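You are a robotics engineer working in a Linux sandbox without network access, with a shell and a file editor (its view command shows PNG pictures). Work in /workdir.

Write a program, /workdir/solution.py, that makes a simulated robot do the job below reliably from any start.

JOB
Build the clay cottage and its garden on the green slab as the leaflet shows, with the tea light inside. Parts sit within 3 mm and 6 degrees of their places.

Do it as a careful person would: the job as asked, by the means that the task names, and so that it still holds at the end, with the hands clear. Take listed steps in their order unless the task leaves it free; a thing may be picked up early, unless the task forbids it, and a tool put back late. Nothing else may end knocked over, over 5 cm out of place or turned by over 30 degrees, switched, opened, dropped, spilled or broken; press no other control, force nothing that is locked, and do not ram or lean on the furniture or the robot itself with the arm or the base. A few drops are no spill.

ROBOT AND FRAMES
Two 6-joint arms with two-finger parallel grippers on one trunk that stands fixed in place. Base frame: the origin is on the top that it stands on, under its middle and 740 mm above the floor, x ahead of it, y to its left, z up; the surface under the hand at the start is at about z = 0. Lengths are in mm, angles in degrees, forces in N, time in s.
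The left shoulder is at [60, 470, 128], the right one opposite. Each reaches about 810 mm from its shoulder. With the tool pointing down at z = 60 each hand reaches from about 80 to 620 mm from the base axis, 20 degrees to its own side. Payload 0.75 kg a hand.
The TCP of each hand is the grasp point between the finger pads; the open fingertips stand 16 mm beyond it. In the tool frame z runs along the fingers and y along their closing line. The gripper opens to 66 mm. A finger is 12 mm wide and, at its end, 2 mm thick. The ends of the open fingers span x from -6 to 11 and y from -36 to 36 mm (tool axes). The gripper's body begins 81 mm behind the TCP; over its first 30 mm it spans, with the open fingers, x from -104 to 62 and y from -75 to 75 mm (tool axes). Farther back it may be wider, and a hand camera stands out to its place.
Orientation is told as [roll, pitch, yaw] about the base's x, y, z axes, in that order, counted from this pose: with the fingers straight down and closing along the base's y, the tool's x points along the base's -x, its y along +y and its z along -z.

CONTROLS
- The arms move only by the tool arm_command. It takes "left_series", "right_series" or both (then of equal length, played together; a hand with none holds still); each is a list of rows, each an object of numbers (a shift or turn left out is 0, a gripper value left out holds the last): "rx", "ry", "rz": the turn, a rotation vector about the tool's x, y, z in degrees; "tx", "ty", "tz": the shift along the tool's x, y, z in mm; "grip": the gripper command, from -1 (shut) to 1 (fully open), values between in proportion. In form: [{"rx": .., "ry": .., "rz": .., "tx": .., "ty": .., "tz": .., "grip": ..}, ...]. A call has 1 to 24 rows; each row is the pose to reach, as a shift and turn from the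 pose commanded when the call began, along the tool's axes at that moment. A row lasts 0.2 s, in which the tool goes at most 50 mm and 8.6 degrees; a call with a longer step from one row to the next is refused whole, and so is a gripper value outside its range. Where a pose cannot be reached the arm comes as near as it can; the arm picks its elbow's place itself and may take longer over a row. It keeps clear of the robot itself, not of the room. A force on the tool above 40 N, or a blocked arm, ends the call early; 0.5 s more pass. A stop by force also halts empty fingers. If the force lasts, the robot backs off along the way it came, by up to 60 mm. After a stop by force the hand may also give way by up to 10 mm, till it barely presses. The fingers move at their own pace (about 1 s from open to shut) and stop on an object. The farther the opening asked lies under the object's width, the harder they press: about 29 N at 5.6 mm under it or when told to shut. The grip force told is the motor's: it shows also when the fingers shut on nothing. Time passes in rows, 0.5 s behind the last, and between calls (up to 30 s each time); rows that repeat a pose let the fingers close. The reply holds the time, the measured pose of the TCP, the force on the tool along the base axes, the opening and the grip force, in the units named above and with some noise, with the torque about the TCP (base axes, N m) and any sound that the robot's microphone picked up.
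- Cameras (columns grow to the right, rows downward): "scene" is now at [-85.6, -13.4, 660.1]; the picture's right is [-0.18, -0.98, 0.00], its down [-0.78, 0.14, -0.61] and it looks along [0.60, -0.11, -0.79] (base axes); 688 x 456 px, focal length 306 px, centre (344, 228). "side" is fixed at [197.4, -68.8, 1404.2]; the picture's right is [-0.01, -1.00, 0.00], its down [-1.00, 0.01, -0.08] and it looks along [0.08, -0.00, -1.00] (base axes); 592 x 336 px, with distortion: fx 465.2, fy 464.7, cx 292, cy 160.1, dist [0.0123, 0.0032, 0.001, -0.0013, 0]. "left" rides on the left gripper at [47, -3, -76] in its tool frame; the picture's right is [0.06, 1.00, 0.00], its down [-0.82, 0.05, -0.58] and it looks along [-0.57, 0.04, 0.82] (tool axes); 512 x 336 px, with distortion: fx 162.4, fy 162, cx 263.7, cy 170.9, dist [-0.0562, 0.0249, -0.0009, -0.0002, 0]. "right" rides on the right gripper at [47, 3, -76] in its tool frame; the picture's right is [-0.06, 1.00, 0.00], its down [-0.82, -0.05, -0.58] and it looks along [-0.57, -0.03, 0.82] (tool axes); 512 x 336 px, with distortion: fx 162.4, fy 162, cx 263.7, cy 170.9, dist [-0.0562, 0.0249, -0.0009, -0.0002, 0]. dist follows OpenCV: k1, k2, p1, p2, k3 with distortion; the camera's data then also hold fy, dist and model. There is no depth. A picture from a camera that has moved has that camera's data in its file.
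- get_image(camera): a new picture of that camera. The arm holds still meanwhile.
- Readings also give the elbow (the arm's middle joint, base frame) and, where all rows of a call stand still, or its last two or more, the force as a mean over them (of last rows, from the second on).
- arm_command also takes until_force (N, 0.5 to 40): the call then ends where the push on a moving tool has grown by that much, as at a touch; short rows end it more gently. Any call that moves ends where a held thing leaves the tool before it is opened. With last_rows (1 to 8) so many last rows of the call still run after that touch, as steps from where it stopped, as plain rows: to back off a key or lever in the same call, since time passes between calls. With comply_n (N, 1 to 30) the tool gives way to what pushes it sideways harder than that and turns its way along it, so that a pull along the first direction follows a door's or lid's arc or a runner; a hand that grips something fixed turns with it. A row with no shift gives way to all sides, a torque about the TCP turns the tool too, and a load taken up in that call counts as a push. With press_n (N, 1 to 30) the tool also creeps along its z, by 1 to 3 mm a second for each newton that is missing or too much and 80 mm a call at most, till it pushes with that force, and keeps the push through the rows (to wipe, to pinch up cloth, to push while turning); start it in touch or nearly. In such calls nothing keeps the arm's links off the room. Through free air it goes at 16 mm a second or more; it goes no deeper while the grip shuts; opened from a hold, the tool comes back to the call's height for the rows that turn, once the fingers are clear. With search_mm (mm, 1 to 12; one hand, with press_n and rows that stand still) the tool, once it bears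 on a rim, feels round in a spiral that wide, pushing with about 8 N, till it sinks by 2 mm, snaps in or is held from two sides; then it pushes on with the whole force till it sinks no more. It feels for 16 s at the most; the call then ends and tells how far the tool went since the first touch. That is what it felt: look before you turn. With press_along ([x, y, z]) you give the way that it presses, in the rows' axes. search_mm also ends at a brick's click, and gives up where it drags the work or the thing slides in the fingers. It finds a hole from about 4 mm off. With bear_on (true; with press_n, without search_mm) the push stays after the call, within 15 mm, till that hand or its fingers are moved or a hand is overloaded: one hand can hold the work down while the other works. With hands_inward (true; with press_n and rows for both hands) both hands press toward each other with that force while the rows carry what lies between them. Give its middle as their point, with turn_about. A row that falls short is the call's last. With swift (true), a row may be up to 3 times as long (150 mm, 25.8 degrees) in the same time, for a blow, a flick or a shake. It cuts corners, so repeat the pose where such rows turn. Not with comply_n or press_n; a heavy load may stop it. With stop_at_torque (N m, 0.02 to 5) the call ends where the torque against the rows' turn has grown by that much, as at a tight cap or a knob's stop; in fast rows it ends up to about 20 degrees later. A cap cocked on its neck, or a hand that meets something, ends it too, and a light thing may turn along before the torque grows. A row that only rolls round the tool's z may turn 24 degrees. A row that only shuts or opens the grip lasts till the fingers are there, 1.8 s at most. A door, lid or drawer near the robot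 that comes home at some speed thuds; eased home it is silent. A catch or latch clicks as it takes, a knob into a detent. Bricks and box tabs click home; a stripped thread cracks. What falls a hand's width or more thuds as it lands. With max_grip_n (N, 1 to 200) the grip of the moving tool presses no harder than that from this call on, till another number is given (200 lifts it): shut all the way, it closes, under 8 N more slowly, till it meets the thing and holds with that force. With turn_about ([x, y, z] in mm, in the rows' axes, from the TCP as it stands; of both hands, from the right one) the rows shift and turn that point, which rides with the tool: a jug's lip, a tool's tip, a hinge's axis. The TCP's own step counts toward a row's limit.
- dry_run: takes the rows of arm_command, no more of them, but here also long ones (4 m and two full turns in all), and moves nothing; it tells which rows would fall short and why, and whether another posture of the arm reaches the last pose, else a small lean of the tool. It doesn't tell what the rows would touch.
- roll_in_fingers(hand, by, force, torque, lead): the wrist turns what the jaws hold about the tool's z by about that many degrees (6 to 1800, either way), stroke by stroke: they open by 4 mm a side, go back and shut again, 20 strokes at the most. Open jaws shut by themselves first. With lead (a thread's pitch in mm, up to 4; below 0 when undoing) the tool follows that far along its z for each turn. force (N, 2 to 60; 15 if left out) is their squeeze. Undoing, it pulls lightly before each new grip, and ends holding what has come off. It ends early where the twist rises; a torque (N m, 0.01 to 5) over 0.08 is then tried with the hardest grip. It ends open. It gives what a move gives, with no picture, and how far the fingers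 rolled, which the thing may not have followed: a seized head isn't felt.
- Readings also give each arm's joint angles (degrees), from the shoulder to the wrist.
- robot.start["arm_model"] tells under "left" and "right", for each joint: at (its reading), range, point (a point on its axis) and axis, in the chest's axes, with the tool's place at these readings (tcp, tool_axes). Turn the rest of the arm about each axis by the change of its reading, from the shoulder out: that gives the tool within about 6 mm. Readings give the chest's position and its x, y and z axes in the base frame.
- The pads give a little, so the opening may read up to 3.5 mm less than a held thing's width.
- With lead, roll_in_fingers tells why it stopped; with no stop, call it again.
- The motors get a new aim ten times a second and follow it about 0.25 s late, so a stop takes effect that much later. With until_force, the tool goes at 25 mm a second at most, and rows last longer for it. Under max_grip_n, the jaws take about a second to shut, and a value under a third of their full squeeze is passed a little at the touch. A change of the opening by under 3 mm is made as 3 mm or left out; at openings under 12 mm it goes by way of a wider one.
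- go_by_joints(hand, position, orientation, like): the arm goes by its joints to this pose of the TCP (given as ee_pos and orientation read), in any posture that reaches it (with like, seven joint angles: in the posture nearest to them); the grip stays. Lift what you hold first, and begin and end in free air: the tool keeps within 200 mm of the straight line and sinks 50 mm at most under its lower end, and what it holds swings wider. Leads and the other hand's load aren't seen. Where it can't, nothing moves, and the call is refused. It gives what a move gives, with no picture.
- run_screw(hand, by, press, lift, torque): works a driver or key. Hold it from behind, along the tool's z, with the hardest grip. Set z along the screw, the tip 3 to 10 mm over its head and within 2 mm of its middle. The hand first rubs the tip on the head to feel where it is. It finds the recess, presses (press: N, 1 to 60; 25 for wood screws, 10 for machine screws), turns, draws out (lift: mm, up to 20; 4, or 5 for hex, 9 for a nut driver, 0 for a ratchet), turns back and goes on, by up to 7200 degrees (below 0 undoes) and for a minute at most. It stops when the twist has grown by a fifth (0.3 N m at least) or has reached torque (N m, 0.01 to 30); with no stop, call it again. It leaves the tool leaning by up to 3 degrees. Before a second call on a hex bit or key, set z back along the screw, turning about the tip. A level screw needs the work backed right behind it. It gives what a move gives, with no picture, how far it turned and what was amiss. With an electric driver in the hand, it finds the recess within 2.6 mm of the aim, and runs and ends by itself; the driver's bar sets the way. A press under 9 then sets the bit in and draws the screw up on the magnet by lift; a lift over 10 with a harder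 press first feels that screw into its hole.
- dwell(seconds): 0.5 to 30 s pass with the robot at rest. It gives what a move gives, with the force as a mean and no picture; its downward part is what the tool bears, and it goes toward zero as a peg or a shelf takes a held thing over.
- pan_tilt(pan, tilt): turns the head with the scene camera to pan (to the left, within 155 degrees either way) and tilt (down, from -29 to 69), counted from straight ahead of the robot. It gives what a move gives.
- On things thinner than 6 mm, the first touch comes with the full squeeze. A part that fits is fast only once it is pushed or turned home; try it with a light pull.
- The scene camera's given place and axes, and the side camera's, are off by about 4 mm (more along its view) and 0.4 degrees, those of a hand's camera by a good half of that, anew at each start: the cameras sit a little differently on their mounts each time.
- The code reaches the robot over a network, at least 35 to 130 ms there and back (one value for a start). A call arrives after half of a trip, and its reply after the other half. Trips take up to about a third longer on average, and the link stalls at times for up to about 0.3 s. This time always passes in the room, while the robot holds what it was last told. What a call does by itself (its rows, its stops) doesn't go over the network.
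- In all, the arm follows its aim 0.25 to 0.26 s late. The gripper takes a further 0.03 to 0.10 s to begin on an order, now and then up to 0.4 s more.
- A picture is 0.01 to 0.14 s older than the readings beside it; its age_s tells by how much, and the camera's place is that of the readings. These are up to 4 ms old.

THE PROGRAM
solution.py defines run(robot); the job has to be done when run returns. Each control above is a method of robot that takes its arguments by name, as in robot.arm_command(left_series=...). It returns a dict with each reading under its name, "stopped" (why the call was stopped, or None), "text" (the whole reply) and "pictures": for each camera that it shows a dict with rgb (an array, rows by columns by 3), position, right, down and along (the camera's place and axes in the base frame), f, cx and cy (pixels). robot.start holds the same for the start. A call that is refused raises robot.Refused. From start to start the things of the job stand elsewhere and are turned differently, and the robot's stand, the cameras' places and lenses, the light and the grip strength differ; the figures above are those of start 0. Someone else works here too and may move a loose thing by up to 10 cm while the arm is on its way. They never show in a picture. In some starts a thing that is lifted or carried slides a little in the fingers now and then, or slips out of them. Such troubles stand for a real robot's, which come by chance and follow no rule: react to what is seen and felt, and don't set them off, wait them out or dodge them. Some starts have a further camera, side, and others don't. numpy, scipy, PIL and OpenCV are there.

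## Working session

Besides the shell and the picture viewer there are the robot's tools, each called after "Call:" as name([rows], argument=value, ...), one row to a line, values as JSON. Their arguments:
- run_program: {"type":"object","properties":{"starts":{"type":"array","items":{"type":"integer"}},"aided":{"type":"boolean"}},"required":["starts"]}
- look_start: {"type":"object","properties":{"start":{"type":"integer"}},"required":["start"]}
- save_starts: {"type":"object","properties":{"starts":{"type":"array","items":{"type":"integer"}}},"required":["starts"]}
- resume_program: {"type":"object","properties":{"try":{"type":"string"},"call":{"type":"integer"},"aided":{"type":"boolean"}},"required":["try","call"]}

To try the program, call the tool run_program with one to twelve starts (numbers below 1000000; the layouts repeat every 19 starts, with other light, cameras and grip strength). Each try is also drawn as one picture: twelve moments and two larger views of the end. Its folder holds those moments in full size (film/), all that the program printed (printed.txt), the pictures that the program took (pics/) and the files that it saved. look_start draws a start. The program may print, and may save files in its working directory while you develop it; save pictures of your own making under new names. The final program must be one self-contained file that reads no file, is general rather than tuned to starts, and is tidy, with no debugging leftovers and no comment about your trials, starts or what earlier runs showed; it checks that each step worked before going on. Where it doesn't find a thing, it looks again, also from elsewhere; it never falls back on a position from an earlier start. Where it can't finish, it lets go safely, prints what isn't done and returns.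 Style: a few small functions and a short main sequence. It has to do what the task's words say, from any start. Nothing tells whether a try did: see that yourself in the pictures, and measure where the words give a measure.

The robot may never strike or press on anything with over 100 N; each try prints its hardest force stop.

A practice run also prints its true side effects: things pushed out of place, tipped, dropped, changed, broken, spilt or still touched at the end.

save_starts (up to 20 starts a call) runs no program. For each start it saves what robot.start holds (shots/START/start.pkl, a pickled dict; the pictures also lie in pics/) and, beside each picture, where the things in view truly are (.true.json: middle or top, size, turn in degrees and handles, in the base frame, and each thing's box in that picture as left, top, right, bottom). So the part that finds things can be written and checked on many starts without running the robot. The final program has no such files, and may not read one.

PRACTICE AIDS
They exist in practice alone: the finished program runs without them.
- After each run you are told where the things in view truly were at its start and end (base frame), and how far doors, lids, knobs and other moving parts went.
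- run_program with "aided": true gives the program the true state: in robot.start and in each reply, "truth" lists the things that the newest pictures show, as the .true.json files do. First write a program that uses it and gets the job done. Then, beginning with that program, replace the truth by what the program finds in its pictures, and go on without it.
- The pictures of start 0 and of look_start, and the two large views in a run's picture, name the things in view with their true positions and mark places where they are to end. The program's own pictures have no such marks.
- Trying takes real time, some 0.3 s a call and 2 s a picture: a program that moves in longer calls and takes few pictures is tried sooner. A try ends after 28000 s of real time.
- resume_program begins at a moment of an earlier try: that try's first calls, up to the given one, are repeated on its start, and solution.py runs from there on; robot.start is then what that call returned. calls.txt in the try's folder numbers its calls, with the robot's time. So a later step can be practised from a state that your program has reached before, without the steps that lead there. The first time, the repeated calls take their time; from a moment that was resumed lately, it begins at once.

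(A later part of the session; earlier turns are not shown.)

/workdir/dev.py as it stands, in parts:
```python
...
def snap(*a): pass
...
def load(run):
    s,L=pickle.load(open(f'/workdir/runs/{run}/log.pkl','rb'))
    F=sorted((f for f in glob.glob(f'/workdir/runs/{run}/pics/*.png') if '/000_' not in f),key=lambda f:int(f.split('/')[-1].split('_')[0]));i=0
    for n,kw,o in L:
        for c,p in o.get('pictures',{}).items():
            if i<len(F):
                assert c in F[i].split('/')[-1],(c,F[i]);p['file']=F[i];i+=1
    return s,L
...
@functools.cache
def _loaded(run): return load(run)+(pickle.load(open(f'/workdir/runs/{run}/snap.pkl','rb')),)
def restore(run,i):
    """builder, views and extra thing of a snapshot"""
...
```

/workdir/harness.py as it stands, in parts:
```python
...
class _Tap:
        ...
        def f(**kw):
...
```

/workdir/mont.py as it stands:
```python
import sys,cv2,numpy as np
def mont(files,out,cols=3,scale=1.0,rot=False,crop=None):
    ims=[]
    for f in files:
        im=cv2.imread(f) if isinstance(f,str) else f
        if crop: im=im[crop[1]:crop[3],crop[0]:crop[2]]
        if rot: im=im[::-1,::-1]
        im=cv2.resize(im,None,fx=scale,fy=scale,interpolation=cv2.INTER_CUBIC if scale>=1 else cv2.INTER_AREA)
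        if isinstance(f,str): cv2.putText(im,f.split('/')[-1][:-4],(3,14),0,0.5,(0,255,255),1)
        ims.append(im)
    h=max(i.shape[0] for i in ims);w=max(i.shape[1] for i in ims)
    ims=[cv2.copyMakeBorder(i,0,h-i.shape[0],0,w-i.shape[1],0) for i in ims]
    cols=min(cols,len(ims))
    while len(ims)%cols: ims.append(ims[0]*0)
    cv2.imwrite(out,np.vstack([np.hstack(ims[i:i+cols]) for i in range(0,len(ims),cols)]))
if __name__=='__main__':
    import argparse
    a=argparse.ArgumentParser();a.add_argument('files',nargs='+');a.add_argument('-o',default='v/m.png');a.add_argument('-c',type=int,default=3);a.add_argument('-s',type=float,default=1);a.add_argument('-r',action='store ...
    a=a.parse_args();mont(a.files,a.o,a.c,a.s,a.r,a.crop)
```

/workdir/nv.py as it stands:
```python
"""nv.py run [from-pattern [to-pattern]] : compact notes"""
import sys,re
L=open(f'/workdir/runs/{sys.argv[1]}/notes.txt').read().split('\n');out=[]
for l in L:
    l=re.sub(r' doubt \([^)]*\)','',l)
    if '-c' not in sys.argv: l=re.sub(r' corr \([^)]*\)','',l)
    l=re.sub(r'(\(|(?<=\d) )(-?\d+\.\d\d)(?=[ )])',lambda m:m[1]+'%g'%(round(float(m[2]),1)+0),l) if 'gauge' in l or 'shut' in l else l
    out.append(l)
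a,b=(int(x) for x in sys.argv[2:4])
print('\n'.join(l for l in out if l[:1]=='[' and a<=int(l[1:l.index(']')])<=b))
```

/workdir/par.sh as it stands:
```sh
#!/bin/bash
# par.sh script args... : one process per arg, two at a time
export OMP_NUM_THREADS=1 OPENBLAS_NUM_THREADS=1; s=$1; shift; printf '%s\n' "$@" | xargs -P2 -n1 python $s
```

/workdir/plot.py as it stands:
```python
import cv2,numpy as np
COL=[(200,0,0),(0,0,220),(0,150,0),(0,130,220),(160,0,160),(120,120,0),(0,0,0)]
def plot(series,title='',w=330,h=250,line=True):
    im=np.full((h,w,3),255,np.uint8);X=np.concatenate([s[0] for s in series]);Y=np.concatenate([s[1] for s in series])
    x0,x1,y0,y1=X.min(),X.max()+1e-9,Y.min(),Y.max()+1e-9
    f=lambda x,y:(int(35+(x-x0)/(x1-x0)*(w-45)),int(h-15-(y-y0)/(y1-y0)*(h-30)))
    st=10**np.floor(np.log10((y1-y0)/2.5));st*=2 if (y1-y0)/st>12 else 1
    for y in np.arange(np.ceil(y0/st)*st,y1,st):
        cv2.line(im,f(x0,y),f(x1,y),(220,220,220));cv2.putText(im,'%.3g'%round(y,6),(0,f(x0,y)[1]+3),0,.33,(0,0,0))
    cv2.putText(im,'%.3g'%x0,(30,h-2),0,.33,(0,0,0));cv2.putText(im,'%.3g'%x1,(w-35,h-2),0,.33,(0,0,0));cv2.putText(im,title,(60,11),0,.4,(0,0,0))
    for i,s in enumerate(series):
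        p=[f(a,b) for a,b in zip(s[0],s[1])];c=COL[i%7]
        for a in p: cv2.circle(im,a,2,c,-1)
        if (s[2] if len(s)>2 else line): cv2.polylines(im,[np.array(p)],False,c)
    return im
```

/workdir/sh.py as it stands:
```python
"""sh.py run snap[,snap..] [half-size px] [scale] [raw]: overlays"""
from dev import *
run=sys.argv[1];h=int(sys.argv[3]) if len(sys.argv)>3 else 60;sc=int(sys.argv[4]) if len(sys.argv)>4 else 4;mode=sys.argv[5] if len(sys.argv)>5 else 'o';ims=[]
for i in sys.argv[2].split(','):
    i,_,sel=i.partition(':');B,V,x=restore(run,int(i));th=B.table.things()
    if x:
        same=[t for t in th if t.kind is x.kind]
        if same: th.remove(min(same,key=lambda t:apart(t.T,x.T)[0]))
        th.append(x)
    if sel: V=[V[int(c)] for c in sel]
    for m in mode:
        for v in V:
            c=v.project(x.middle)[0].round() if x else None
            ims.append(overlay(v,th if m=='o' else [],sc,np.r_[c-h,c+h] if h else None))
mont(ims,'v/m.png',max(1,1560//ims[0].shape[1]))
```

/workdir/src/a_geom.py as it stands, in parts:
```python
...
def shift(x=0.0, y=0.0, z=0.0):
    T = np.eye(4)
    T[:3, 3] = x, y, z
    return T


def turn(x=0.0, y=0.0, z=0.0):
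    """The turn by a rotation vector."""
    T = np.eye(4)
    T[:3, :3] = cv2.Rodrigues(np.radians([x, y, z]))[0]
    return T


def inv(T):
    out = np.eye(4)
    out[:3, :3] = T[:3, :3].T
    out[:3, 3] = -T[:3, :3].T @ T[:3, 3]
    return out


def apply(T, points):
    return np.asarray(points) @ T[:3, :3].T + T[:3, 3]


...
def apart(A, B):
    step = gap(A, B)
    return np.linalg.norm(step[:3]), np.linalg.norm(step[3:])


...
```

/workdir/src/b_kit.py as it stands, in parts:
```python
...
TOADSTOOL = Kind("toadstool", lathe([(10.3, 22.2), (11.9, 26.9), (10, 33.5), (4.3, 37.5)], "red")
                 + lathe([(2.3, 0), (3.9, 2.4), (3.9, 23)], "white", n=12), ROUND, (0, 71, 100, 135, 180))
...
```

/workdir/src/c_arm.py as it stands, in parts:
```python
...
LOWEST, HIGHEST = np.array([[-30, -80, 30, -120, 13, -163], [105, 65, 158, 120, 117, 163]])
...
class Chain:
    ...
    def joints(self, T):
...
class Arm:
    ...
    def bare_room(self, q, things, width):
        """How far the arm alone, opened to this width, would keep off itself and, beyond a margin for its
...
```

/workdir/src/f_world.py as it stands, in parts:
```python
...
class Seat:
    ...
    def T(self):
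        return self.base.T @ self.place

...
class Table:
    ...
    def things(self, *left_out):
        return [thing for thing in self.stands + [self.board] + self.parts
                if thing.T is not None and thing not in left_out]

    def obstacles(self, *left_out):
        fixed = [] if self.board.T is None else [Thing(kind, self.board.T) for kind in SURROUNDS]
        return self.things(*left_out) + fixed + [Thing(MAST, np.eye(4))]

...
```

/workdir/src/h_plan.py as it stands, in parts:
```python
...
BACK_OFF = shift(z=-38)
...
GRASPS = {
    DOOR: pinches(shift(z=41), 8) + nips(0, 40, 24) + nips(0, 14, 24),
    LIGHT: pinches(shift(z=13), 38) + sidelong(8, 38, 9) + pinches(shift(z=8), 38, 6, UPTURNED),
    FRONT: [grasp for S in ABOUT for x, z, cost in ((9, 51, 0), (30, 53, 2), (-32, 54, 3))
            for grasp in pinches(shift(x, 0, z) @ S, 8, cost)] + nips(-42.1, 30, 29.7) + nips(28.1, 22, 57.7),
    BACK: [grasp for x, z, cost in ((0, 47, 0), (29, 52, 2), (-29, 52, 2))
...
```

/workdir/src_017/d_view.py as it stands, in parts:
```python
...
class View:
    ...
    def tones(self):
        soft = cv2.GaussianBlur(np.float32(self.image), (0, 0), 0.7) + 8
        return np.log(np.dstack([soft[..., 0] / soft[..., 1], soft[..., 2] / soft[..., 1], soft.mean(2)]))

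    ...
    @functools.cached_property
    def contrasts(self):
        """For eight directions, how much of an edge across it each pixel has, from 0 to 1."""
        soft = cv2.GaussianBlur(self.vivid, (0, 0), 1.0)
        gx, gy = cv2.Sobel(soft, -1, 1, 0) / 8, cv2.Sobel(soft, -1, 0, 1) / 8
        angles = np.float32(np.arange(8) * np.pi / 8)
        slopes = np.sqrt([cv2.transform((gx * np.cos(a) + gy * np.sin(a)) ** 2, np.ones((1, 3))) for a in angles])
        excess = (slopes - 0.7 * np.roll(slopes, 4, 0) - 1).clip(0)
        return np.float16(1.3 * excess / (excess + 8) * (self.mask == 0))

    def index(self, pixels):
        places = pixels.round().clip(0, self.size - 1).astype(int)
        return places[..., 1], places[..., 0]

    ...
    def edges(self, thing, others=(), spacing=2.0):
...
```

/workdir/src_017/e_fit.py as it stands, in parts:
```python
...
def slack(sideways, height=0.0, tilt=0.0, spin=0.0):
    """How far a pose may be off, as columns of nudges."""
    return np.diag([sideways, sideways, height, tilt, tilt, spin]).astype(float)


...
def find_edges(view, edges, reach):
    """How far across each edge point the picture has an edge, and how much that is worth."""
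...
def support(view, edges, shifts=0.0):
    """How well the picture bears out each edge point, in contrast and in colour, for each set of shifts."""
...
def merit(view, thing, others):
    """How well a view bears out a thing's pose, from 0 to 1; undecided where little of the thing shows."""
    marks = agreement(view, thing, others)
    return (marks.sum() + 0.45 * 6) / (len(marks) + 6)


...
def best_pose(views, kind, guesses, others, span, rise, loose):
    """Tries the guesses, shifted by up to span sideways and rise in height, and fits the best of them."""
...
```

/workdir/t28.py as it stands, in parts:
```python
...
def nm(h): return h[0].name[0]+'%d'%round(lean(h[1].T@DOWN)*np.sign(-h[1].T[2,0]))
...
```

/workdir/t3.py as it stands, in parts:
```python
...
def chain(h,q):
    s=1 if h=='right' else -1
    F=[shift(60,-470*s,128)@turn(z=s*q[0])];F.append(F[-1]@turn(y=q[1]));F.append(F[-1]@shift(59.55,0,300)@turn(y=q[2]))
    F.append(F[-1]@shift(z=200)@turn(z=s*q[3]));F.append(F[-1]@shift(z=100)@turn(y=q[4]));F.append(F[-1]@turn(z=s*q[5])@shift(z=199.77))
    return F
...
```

View /workdir/v/m.png

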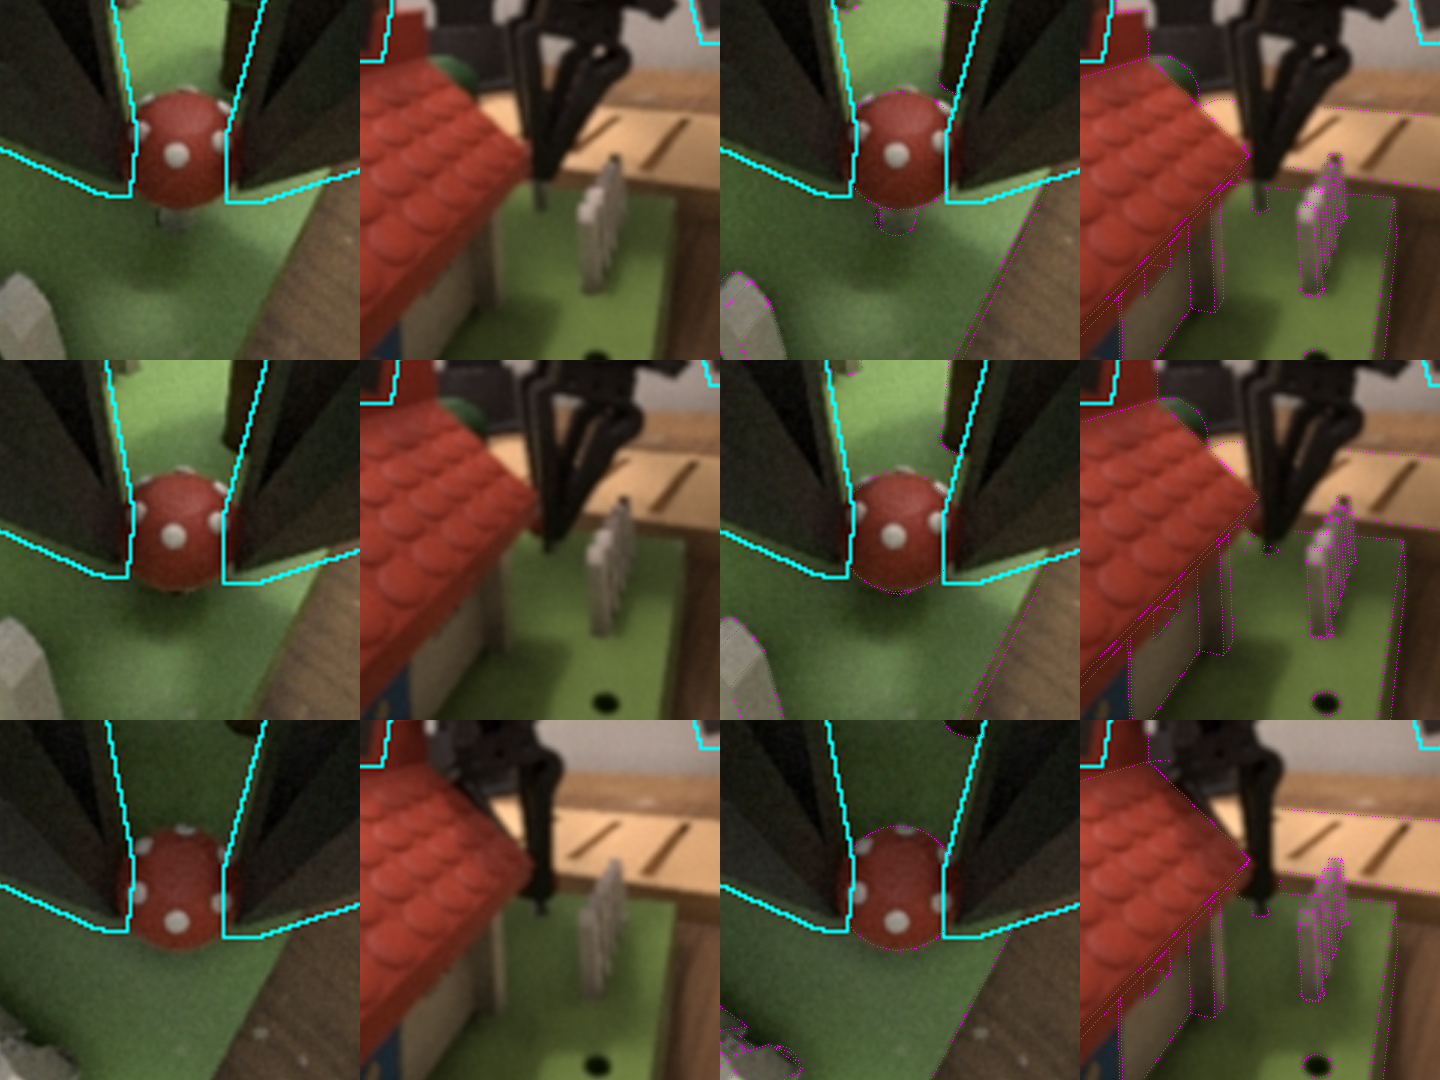

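```bash
cd /workdir && cat > t42.py <<'E'
from t28 import *
B,V,p=restore('018_start42',123);W=B.table;th=W.obstacles(*W.parts[-3:])
for seat in W.steps[-1]:
  print(seat.T[:3,3],apply(inv(W.board.T),seat.T[:3,3]))
  for a in B.arms:
    for g in GRASPS[TOADSTOOL]:
        R=[]
        for S in TOADSTOOL.turns:
            tool=seat.T@S@g.T;Q=np.array([a.chain.joints(T) for T in (tool, shift(z=28) @ tool, tool @ BACK_OFF, tool @ shift(z=-18))])
            m=np.minimum(Q-LOWEST,HIGHEST-Q).min(0)
            if m.min()<-5: continue
            r=[a.bare_room(q,th,g.openings[-1]) for q in Q];q=Q[np.argmin(r)]
            R.append((round(min(r),1),m.min().round(),np.argmin(r),sorted((round(float(a.bare_room(q,[t],g.openings[-1])),1),t.kind.name) for t in th)[:2]))
        R.sort(key=lambda r:-r[0])
        if R and R[0][0]>-6: print('  ',nm((a,g)),*R[0])
E
python t42.py; python nv.py 018_start54 440 565 | grep -v "stand merit" | cut -c1-200 | head -40
```

```text
[383.32 104.15  17.  ] [-100.76   17.11    8.  ]
   l-45 4.8 16.0 0 [(4.8, 'rack'), (7.6, 'slab')]
   l-30 8.0 -5.0 0 [(8.0, 'slab'), (10.0, 'roof')]
   l-15 8.7 24.0 0 [(8.7, 'slab'), (9.9, 'roof')]
   l0 9.7 34.0 0 [(9.7, 'slab'), (13.8, 'roof')]
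   l15 8.7 28.0 0 [(8.7, 'slab'), (16.3, 'roof')]
   l30 8.0 1.0 0 [(8.0, 'slab'), (10.5, 'roof')]
   l40 7.7 29.0 0 [(7.7, 'slab'), (8.2, 'fence')]
   l50 7.6 32.0 0 [(7.6, 'slab'), (8.0, 'fence')]
   l60 4.7 32.0 0 [(4.7, 'rack'), (7.6, 'slab')]
   l65 -2.3 31.0 0 [(-2.3, 'rack'), (3.2, 'fence')]
[447.68  23.28  17.  ] [-19.36  80.79   8.  ]
   l-45 -2.3 10.0 0 [(-2.3, 'fence'), (7.6, 'slab')]
   l-30 -0.4 26.0 0 [(-0.4, 'roof'), (2.0, 'fence')]
   l-15 0.9 -1.0 0 [(0.9, 'fence'), (3.8, 'roof')]
   l15 1.4 -3.0 0 [(1.4, 'fence'), (3.0, 'roof')]
   l30 -0.6 25.0 0 [(-0.6, 'roof'), (2.8, 'fence')]
   l40 -0.5 27.0 0 [(-0.5, 'fence'), (-0.0, 'roof')]
   l50 -2.4 10.0 0 [(-2.4, 'fence'), (7.6, 'slab')]
   l60 -2.3 7.0 0 [(-2.3, 'fence'), (7.6, 'slab')]
   l65 -1.3 6.0 0 [(-1.3, 'fence'), (9.9, 'slab')]
   r-30 -1.4 -4.0 0 [(-1.4, 'roof'), (8.0, 'slab')]
   r40 -4.3 6.0 0 [(-4.3, 'roof'), (7.7, 'slab')]
   r70 -4.9 5.0 0 [(-4.9, 'slab'), (-0.5, 'roof')]
   r65 0.4 7.0 0 [(0.4, 'roof'), (1.0, 'slab')]
[450.95 -62.5   17.  ] [66.45 83.34  8.  ]
   l-45 -3.1 2.0 0 [(-3.1, 'roof'), (6.8, 'gable')]
   l50 -2.5 5.0 0 [(-2.5, 'roof'), (7.5, 'gable')]
   l60 -4.1 6.0 0 [(-4.1, 'roof'), (4.1, 'gable')]
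   l70 -5.7 4.0 0 [(-5.7, 'roof'), (-4.0, 'fence')]
   l65 -4.8 5.0 0 [(-4.8, 'roof'), (6.3, 'fence')]
   r-45 1.4 11.0 2 [(1.4, 'leaflet'), (28.2, 'pots')]
   r-30 4.8 14.0 1 [(4.8, 'roof'), (16.6, 'gable')]
   r-15 8.7 -5.0 0 [(8.7, 'slab'), (11.0, 'roof')]
   r0 1.2 8.0 0 [(1.2, 'roof'), (8.0, 'doorway wall')]
   r15 8.7 -3.0 0 [(8.7, 'slab'), (10.4, 'roof')]
   r30 4.7 13.0 1 [(4.7, 'roof'), (16.5, 'gable')]
   r40 4.9 13.0 1 [(4.9, 'roof'), (16.5, 'gable')]
   r50 4.6 10.0 1 [(4.6, 'roof'), (16.7, 'gable')]
   r60 4.6 5.0 1 [(4.6, 'roof'), (17.0, 'gable')]
   r70 0.9 14.0 1 [(0.9, 'roof'), (13.1, 'gable')]
   r65 2.4 16.0 1 [(2.4, 'roof'), (15.3, 'gable')]
[440] over gate 12
[442] gauge slip (0.4 0.2 -1.5 -0.4 -0.6 0) merit 0.41 off (2.7 0.6 16.3 0.3 -0.8 -0.3) #75
[443] at (-1.2 0.1 8.4)
[445] gauge slip (0.3 0 0 -0.2 0.7 0) merit 0.44 off (-0.7 0.6 7.3 0.3 0.9 -0.3) #76
[445] at (-0.7 0.6 7.3)
[448] gauge slip (0.1 0 0 0 0.2 -0.1) merit 0.32 off (-0.1 0.6 0.8 0.6 0.4 -0.1) #77
[448] at (-0.08 0.55 0.81)
[452] inspect 0.33 (0.2 0.3 1.1 -0.2 -0.2 -0.1) #78
[459] locate chimney (380.4 -0.9 138.6) 1.33 0.30 from (380.5 -1.1 138.8) #79
[459] TROUBLE the chimney is not where it was seen
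[466] refresh sl91 ra94 bl93 ba45 do37 ga48 ga57 do34 ro77 tr70 fe58 cr90 te45 to62 to56 to65
[466] spot chimney None None None (-0.2 -1.9 -4.9 -3 -1 -14.8 -7.1) #80
[466] ==== FILL chimney
[474] spot chimney None None None (-1.4 -8 -3.9 -8.1 0.6 -3 0)
[474] spot chimney None None None (0 0 0 0 0 0 15.7)
[482] spot chimney None None None (-2.8 1.2 -0.7 -1.9 -3 0 0)
[482] spot chimney None None None (1.7 -0.6 -1.4 -5.2 0.1 -7 0)
[490] spot chimney None None None (-14.5 -7.1 -6.8 -12.4 -3.2 -22 0)
[490] spot chimney None None None (-12 0 0 -3.9 2.5 -21.6 0)
[497] spot chimney None None None (-0.8 -8.3 -2.4 -4.4 -5.7 -9.7 0)
[497] spot chimney None None None (-6.9 -2.5 -2.2 -7.6 -2.9 -19.7 0)
[508] spot chimney None None None (2.4 0 1.1 2.3 -0.5 -4.7 17.5)
[508] spot chimney None None None (0 -23.5 0 0 0 0 0)
[516] spot chimney None None None (0.4 1.4 0 -1.2 -12.9 0 15.3)
[516] spot chimney None None None (-25 1.2 -6.4 -22.4 0 0)
[524] spot chimney None None None (-6.5 -8.7 -13.2 -9.8 -13.2 0 0)
[524] spot chimney None None None (-14.1 -18.3 -16 -17.4 -17.1 0 0)
[532] spot chimney None None None (-30.4 -23.2 -14.3 0 0)
[532] spot chimney None None None (-0.8 0 -7.4 -7.1 -2.7 0 0)
[534] TROUBLE the chimney is not to be seen
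[535] refresh sl91 ra94 bl93 ba45 do36 ga47 ga57 do33 ro77 tr70 fe58 cr90 te45 to63 to56 to65
[535] spot chimney None None None (-0.3 -2 -1.9 -2.5 -1.2 -14.9 -8) #81
[535] ==== FILL chimney
[543] spot chimney None None None (0.1 -10.2 -6.3 -12.9 -0.3 -2.9 0)
[543] spot chimney (380.5 0.3 137.7) 0.07 0.52 (0 0 0 0 0 0 12.5)
[550] locate chimney (380 -1.7 138.3) 1.26 0.44 from (380.5 0.3 137.7) #82
[558] refresh sl92 ra94 bl93 ba45 do36 ga48 ga58 do34 ro81 tr70 fe58 cr89 te45 ch28 to63 to56 to65 #83
[558] ==== FILL trunk
[565] locate trunk (447.8 -389.6 44) 0.31 0.61 from (446.4 -388.6 44.1) #84
[565] route right 15 (0 0 37) seat
```

```bash
cd /workdir && python sh.py 018_start54 77,78,79 50 3 ro; cat > t43.py <<'E'
from dev import *
for i in map(int,sys.argv[2].split(',')):
    B,V,p=restore(sys.argv[1],i);oth=[t for t in B.table.things() if t.kind is not p.kind or apart(t.T,p.T)[0]>20]
    for v in V:
        e=v.edges(p,oth,1.5)
        if len(e)<6: continue
        c,col=support(v,e);t=v.tones[v.index(e.pixels-1.5*e.across)]-v.wood
        print(i,v.cam,len(e),'contrast',np.minimum(1.5*c,1).mean().round(2),'colour',col.mean().round(2),'merit',round(merit(v,p,oth),2),'tones',np.percentile(t[e.paints==p.kind.paint],[15,50,85],axis=0).T.round(2).tolist())
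E
python t43.py 018_start54 77,78,79;python t43.py 018_start42 118,120
```

```text
77 right 99 contrast 0.95 colour 0.35 merit 0.32 tones [[0.05, 0.08, 0.53], [-0.04, 0.01, 0.06], [-0.9, 0.1, 0.16]]
77 left 117 contrast 0.88 colour 0.5 merit 0.42 tones [[0.04, 0.07, 0.5], [-0.09, 0.04, 0.08], [-0.61, 0.08, 0.17]]
78 left 151 contrast 0.85 colour 0.61 merit 0.49 tones [[0.04, 0.08, 0.46], [-0.1, 0.02, 0.06], [-0.64, -0.03, 0.08]]
78 right 123 contrast 0.91 colour 0.36 merit 0.33 tones [[0.06, 0.17, 0.47], [-0.07, -0.01, 0.03], [-0.46, 0.11, 0.15]]
79 left 160 contrast 0.91 colour 0.39 merit 0.3 tones [[0.03, 0.1, 0.38], [0.04, 0.08, 0.1], [-0.4, 0.15, 0.19]]
79 left 143 contrast 0.92 colour 0.77 merit 0.67 tones [[0.03, 0.05, 0.29], [-0.07, 0.06, 0.09], [-0.58, -0.12, -0.05]]
118 left 59 contrast 0.93 colour 0.97 merit 0.84 tones [[0.28, 0.37, 0.45], [-0.14, -0.02, 0.14], [-0.75, -0.53, -0.08]]
118 right 14 contrast 0.72 colour 0.85 merit 0.58 tones [[0.24, 0.29, 0.31], [-0.04, -0.03, 0.05], [-0.81, -0.68, -0.49]]
120 left 50 contrast 0.94 colour 0.82 merit 0.74 tones [[-0.11, 0.35, 0.42], [-0.06, -0.01, 0.24], [-0.72, -0.49, -0.17]]
120 right 10 contrast 0.57 colour 0.55 merit 0.36 tones [[-0.1, 0.14, 0.35], [-0.24, -0.08, -0.0], [-1.3, -0.97, -0.67]]
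```

View /workdir/v/m.png

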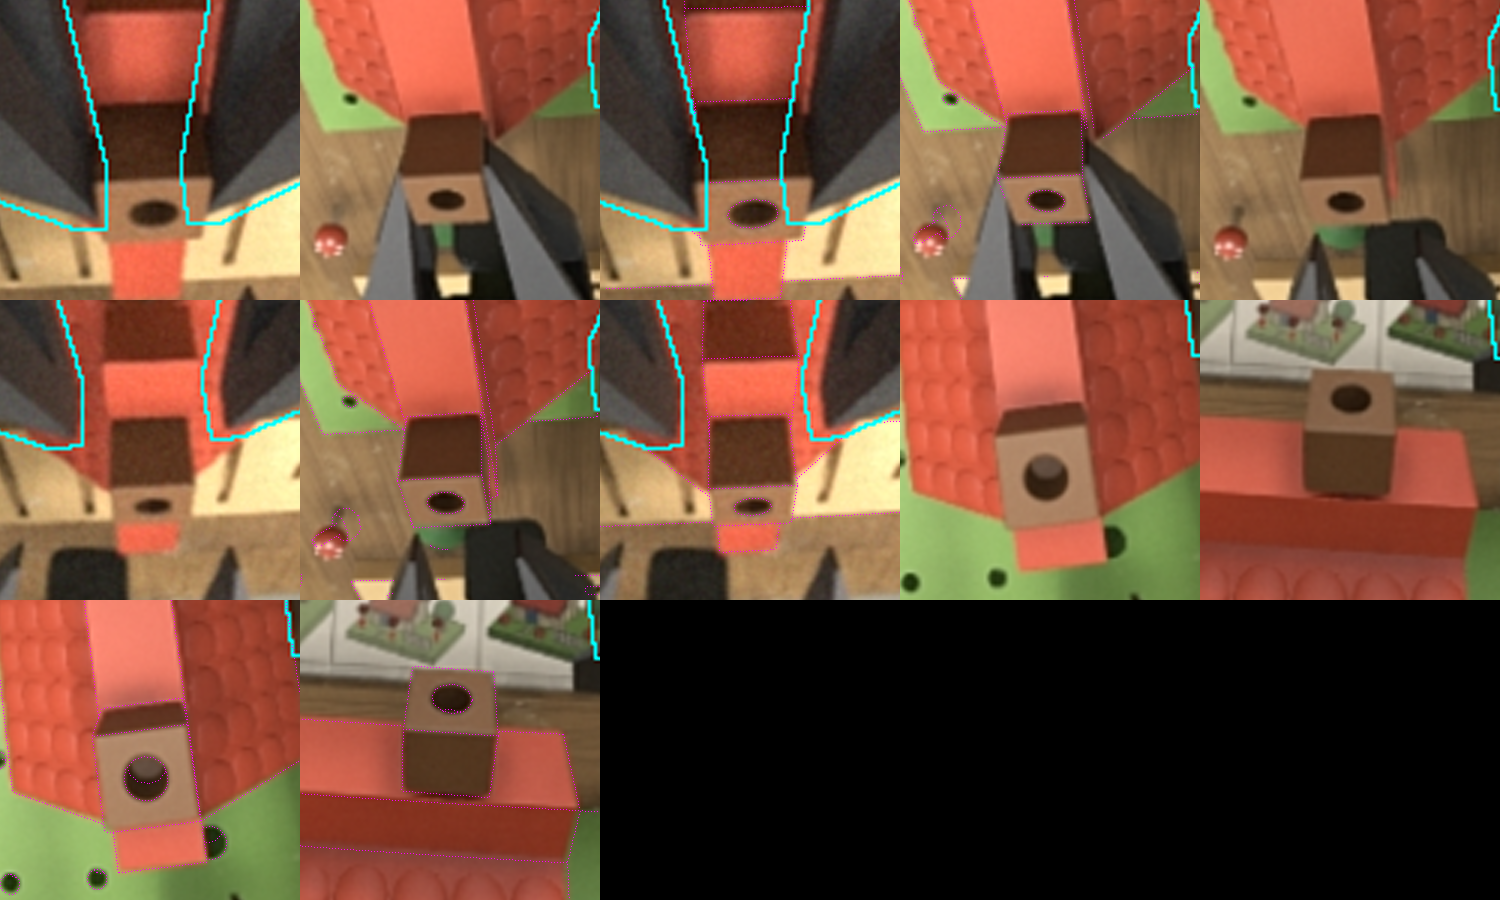

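```bash
cd /workdir && cat > t44.py <<'E'
from dev import *
run=sys.argv[1];S=pickle.load(open(f'runs/{run}/snap.pkl','rb'));R=[];rng=np.random.default_rng(1)
def feats(v,t,oth):
    e=v.edges(t,oth,1.5)
    if len(e)<6: return (0,0,0,0)
    c,col=support(v,e);o,w=find_edges(v,e,1);g=np.minimum(1.5*c,1)*(w>0)*np.exp(-.6*o**2);k=(col-.3)/.7
    return len(e),g.sum(),k.sum(),(g*k).sum()
for i,s in enumerate(S):
    if s['tag'] not in('locate','gauge','inspect'): continue
    B,V,p=restore(run,i);oth=[t for t in B.table.things() if t.kind is not p.kind or apart(t.T,p.T)[0]>25]
    R.append((run,i,s['tag'],p.kind.name,1,[feats(v,p,oth) for v in V]))
    if s['tag']=='locate':
        for k in range(3):
            T=shift(*apply(turn(z=rng.uniform(0,360)),(p.kind.radius+25+15*k,0,0)))@p.T
            d=best_pose(V,p.kind,[T],oth,8,5,slack(3,3,3,4))
            if np.linalg.norm(d.middle-p.middle)>8: R.append((run,i,s['tag'],p.kind.name,0,[feats(v,d,oth) for v in V]))
pickle.dump(R,open(f'o1/f_{run}.pkl','wb'))
E
rm -rf o1 o2; mkdir o1; time ./par.sh t44.py 018_start40 018_start42 018_start54 018_start56 017_start28 017_start35 017_start22 016_start9; cat > t45.py <<'E'
import glob,pickle,numpy as np
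np.set_printoptions(precision=2,suppress=True,linewidth=200)
R=sum((pickle.load(open(f,'rb')) for f in glob.glob('o1/f_*')),[])
R=[r for r in R if not (r[4] and r[2]=='locate' and min((f[1]+3)/(f[0]+6) for f in r[5])<.35)]
for w,n0 in (((.09,.21,.21,.49),6),((.05,.45,.2,.3),6),((.0,.5,.25,.25),12),((0,.55,.15,.3),12),((0,.65,.15,.2),12),((0,.5,0,.5),12)):
    m=np.array([min((np.dot(w,f)+.5*n0)/(f[0]+n0) for f in r[5]) for r in R]);print(w,n0)
    for tag,tr in (('locate',1),('gauge',1),('inspect',1),('locate',0)):
        idx=[i for i,r in enumerate(R) if r[2]==tag and r[4]==tr];idx.sort(key=lambda i:m[i]*(1 if tr else -1))
        print('  ',tag,tr,len(idx),np.percentile(m[idx],[5,25,50,75,95]),' '.join('%s%.2f'%(R[i][3][:3],m[i]) for i in idx[:12]))
E
python t45.py
```

```text
(0.09, 0.21, 0.21, 0.49) 6
   locate 1 122 [0.53 0.6  0.64 0.69 0.75] chi0.30 chi0.44 cro0.50 bac0.50 roo0.52 cro0.52 doo0.53 roo0.53 roo0.53 fen0.54 roo0.54 cro0.54
   gauge 1 554 [0.47 0.6  0.66 0.7  0.78] chi0.33 tru0.34 chi0.35 toa0.36 toa0.36 toa0.38 tru0.38 tru0.39 tru0.39 cro0.41 chi0.41 tru0.41
   inspect 1 95 [0.48 0.62 0.68 0.73 0.8 ] chi0.33 tru0.45 chi0.46 chi0.47 tru0.47 tru0.49 roo0.50 chi0.50 tru0.50 chi0.51 cro0.52 tru0.53
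   locate 0 372 [0.14 0.17 0.25 0.3  0.36] cro0.50 bac0.50 bac0.50 doo0.50 toa0.50 toa0.50 bac0.48 chi0.43 doo0.42 tru0.41 doo0.39 doo0.38
(0.05, 0.45, 0.2, 0.3) 6
   locate 1 122 [0.52 0.61 0.65 0.7  0.76] chi0.41 bac0.50 roo0.50 chi0.51 roo0.52 roo0.52 cro0.52 roo0.53 fen0.54 doo0.54 roo0.54 roo0.54
   gauge 1 554 [0.51 0.61 0.67 0.72 0.78] toa0.35 toa0.37 cro0.41 toa0.41 tru0.45 tru0.45 cro0.46 tru0.46 cro0.46 cro0.46 toa0.46 tru0.47
   inspect 1 95 [0.54 0.64 0.7  0.74 0.81] chi0.47 chi0.48 roo0.50 tru0.53 tru0.54 chi0.54 cro0.55 fen0.56 cro0.56 chi0.57 tru0.57 tru0.58
   locate 0 372 [0.12 0.16 0.23 0.27 0.35] cro0.50 bac0.50 bac0.50 doo0.50 toa0.50 toa0.50 bac0.50 chi0.50 tru0.41 doo0.40 chi0.39 doo0.39
(0.0, 0.5, 0.25, 0.25) 12
   locate 1 122 [0.51 0.6  0.64 0.69 0.75] chi0.40 bac0.49 roo0.49 chi0.50 roo0.51 roo0.51 cro0.51 roo0.52 roo0.53 doo0.53 fen0.53 roo0.53
   gauge 1 554 [0.5  0.6  0.66 0.7  0.77] toa0.35 cro0.39 toa0.39 toa0.43 cro0.45 cro0.45 tru0.45 cro0.45 tru0.45 tru0.46 toa0.46 tru0.46
   inspect 1 95 [0.53 0.63 0.69 0.73 0.79] chi0.47 chi0.47 roo0.50 tru0.53 tru0.53 chi0.53 cro0.54 cro0.55 chi0.56 fen0.56 tru0.57 tru0.57
   locate 0 372 [0.1  0.15 0.22 0.26 0.35] cro0.50 bac0.50 bac0.50 doo0.50 toa0.50 toa0.50 bac0.49 chi0.49 tru0.42 doo0.41 doo0.39 tru0.39
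(0, 0.55, 0.15, 0.3) 12
   locate 1 122 [0.5  0.57 0.62 0.68 0.73] chi0.43 bac0.46 roo0.46 roo0.48 roo0.48 roo0.49 fen0.50 roo0.50 cro0.51 roo0.51 chi0.51 chi0.51
   gauge 1 554 [0.49 0.59 0.64 0.69 0.76] toa0.31 cro0.38 toa0.39 toa0.42 cro0.42 cro0.44 roo0.44 tru0.44 tru0.44 cro0.45 tru0.45 tru0.45
   inspect 1 95 [0.53 0.62 0.68 0.72 0.78] chi0.45 chi0.50 roo0.50 fen0.52 tru0.53 tru0.53 cro0.54 cro0.54 chi0.54 fen0.55 chi0.56 roo0.56
   locate 0 372 [0.1  0.14 0.18 0.22 0.34] cro0.50 bac0.50 chi0.50 bac0.50 doo0.50 toa0.50 toa0.50 bac0.47 tru0.43 doo0.40 doo0.39 doo0.39
(0, 0.65, 0.15, 0.2) 12
   locate 1 122 [0.51 0.58 0.63 0.69 0.74] roo0.46 bac0.47 roo0.48 roo0.49 chi0.49 roo0.50 roo0.51 fen0.51 roo0.51 chi0.51 chi0.51 doo0.52
   gauge 1 554 [0.51 0.6  0.66 0.7  0.76] toa0.32 cro0.39 toa0.40 cro0.43 toa0.44 roo0.44 cro0.45 fen0.46 cro0.46 tru0.46 tru0.47 chi0.47
   inspect 1 95 [0.56 0.63 0.68 0.73 0.79] chi0.46 roo0.50 fen0.52 cro0.56 fen0.56 cro0.56 tru0.56 chi0.57 tru0.58 roo0.58 roo0.58 chi0.59
   locate 0 372 [0.11 0.15 0.19 0.23 0.35] cro0.50 bac0.50 chi0.50 bac0.50 doo0.50 toa0.50 toa0.50 bac0.49 tru0.43 chi0.41 doo0.41 doo0.40
(0, 0.5, 0, 0.5) 12
   locate 1 122 [0.44 0.52 0.57 0.65 0.71] chi0.39 bac0.39 roo0.40 roo0.42 roo0.42 chi0.44 chi0.44 roo0.44 fen0.44 roo0.45 doo0.46 roo0.46
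   gauge 1 554 [0.43 0.55 0.61 0.66 0.73] toa0.25 cro0.36 cro0.37 roo0.37 toa0.38 tru0.39 tru0.39 fen0.39 tru0.39 cro0.40 tru0.40 toa0.40
   inspect 1 95 [0.49 0.57 0.64 0.7  0.76] chi0.40 fen0.45 chi0.46 tru0.47 tru0.48 fen0.49 roo0.50 cro0.50 cro0.51 chi0.51 roo0.51 chi0.52
   locate 0 372 [0.06 0.1  0.12 0.16 0.29] cro0.50 bac0.50 bac0.50 doo0.50 toa0.50 toa0.50 chi0.48 tru0.42 bac0.42 doo0.38 doo0.38 doo0.37
real	1m52.018s
user	3m0.343s
sys	0m8.650s
```

```bash
cd /workdir && python nv.py 018_start56 186 264 | grep -v "stand merit" | cut -c1-200; cat > t46.py <<'E'
import sys,pickle
s,L=pickle.load(open(f'runs/{sys.argv[1]}/log.pkl','rb'));last={}
for i in range(int(sys.argv[3]),int(sys.argv[4])):
    if L[i][0]!='get_image': continue
    for k,t in enumerate([t for t in L[i][2].get('truth') or [] if any(n in t['name'] for n in sys.argv[2].split(','))]):
        x=(t['centre'],t['yaw'],t['tilt'])
        if x!=last.get((k,t['name'])): print(i,t['name'],*x)
        last[k,t['name']]=x
E
python t46.py 018_start56 back,slab 195 264; python sh.py 018_start56 24,26 110 2 o
```

```text
[186] locate back wall (426.7 170.5 46.1) 0.67 0.60 from (426 170.5 46) #24
[186] route right 70 (0 0 47) seat
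[192] recheck (-1.3 -0.1 -0.3 -0.1 0.8 0) 0.56 #25
[193] at grasp (0.36 -0.59 -0.31 0.06 0.04 -0.42)
[194] shut 7.60 (1.4 -0.8 -0.1 0.1 0.3 -0.3)
[203] gauge slip (0.8 1 -0.8 0.1 -0.5 0) merit 0.63 off (-2.3 3.1 25.4 0 -0.2 0.1) #26
[204] over gate 11
[206] gauge slip (-0.4 -1.5 0.3 1.4 0 0.5) merit 0.66 off (0.2 -0.5 15.1 0 0.2 -1.7) #27
[207] at (1.1 2.3 10.2)
[210] gauge slip (0.3 0.6 -0.2 -0.3 0.2 0.1) merit 0.68 off (1.1 2 10.7 0.8 0 0.1) #28
[210] at (1.1 2 10.7)
[211] over gate 11
[213] gauge slip (-0.2 -0.5 0 0.4 -0.2 0.1) merit 0.62 off (-0.6 -1.3 14.3 0 -0.2 -0.8) #29
[214] at (1.4 1.1 10.3)
[217] gauge slip (0.5 0.3 -0.7 -0.4 0.9 0) merit 0.66 off (1.6 1.7 10.4 0.8 0.1 0.3) #30
[217] at (1.6 1.7 10.4)
[218] over gate 11
[220] gauge slip (0 -0.7 0 0.6 0.1 0.2) merit 0.67 off (-0.9 -1.5 15.2 -0.2 0.5 -0.8) #31
[221] at (2.5 0.3 9.9)
[224] gauge slip (0.1 -0.6 -0.1 0.3 0.2 -0.4) merit 0.65 off (2.6 0.1 10.5 -0.3 -0.7 -0.3) #32
[224] at (2.6 0.1 10.5)
[225] over gate 11
[227] gauge slip (-0.3 0.3 0.1 -0.3 -0.3 -0.1) merit 0.66 off (-0.6 0.5 14.3 0 0 0.3) #33
[228] at (2.5 1.9 10.1)
[231] gauge slip (-0.8 0.9 1.3 -0.2 -1.7 -0.3) merit 0.64 off (6 -0.5 8.1 -0.3 -2.4 -0.1) #34
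[231] at (6 -0.5 8.1)
[234] gauge slip (-1.8 0.3 3.3 -0.1 -4.7 -0.4) merit 0.65 off (7.6 -0.1 5.5 -0.4 -5.9 0.2) #35
[234] at (7.6 -0.1 5.5)
[237] gauge slip (-2.1 0 2.6 -0.4 -4.1 0) merit 0.63 off (8 -0.2 6 0.8 -5.1 0.1) #36
[237] at (8 -0.2 6)
[240] gauge slip (-1.6 -0.7 2.8 0.6 -4.1 -0.9) merit 0.68 off (9.4 0.2 5.6 -1 -5.9 0) #37
[240] at (9.4 0.2 5.6)
[244] inspect 0.65 (9.8 0 5.8 -0.2 -6.1 0.3) #38
[251] locate back wall (406.7 -105 54.7) 6.22 0.58 from (406.7 -105 54.7) #39
[258] refresh sl89 ra94 bl91 ba63 do71 ga71 ga69 do65 ro78 tr69 fe59 cr89 te80 ch72 to66 to71 to65 #40
[258] ==== FILL back wall
[264] locate back wall (406.6 -105.1 54.8) 6.26 0.59 from (406.7 -105 54.7) #41
[264] route right 15 (0 0 47) seat
198 green clay garden slab [363.0, -51.0, 19.0] -173.0 0
198 cottage back wall [397.0, -94.0, 75.0] -173.0 0
202 cottage back wall [396.0, -95.0, 73.0] -173.0 0
204 cottage back wall [399.0, -96.0, 64.0] -173.0 0
208 cottage back wall [400.0, -94.0, 60.0] -172.0 1
211 cottage back wall [399.0, -96.0, 64.0] -172.0 0
215 cottage back wall [401.0, -94.0, 60.0] -171.0 1
218 cottage back wall [399.0, -96.0, 65.0] -172.0 0
222 cottage back wall [401.0, -94.0, 60.0] -171.0 1
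225 cottage back wall [398.0, -94.0, 64.0] -171.0 0
229 green clay garden slab [363.0, -50.0, 19.0] -173.0 0
229 cottage back wall [404.0, -95.0, 58.0] -172.0 3
232 cottage back wall [404.0, -95.0, 55.0] -172.0 6
235 cottage back wall [405.0, -96.0, 55.0] -173.0 6
238 cottage back wall [405.0, -95.0, 55.0] -173.0 6
242 cottage back wall [406.0, -95.0, 55.0] -173.0 6
```

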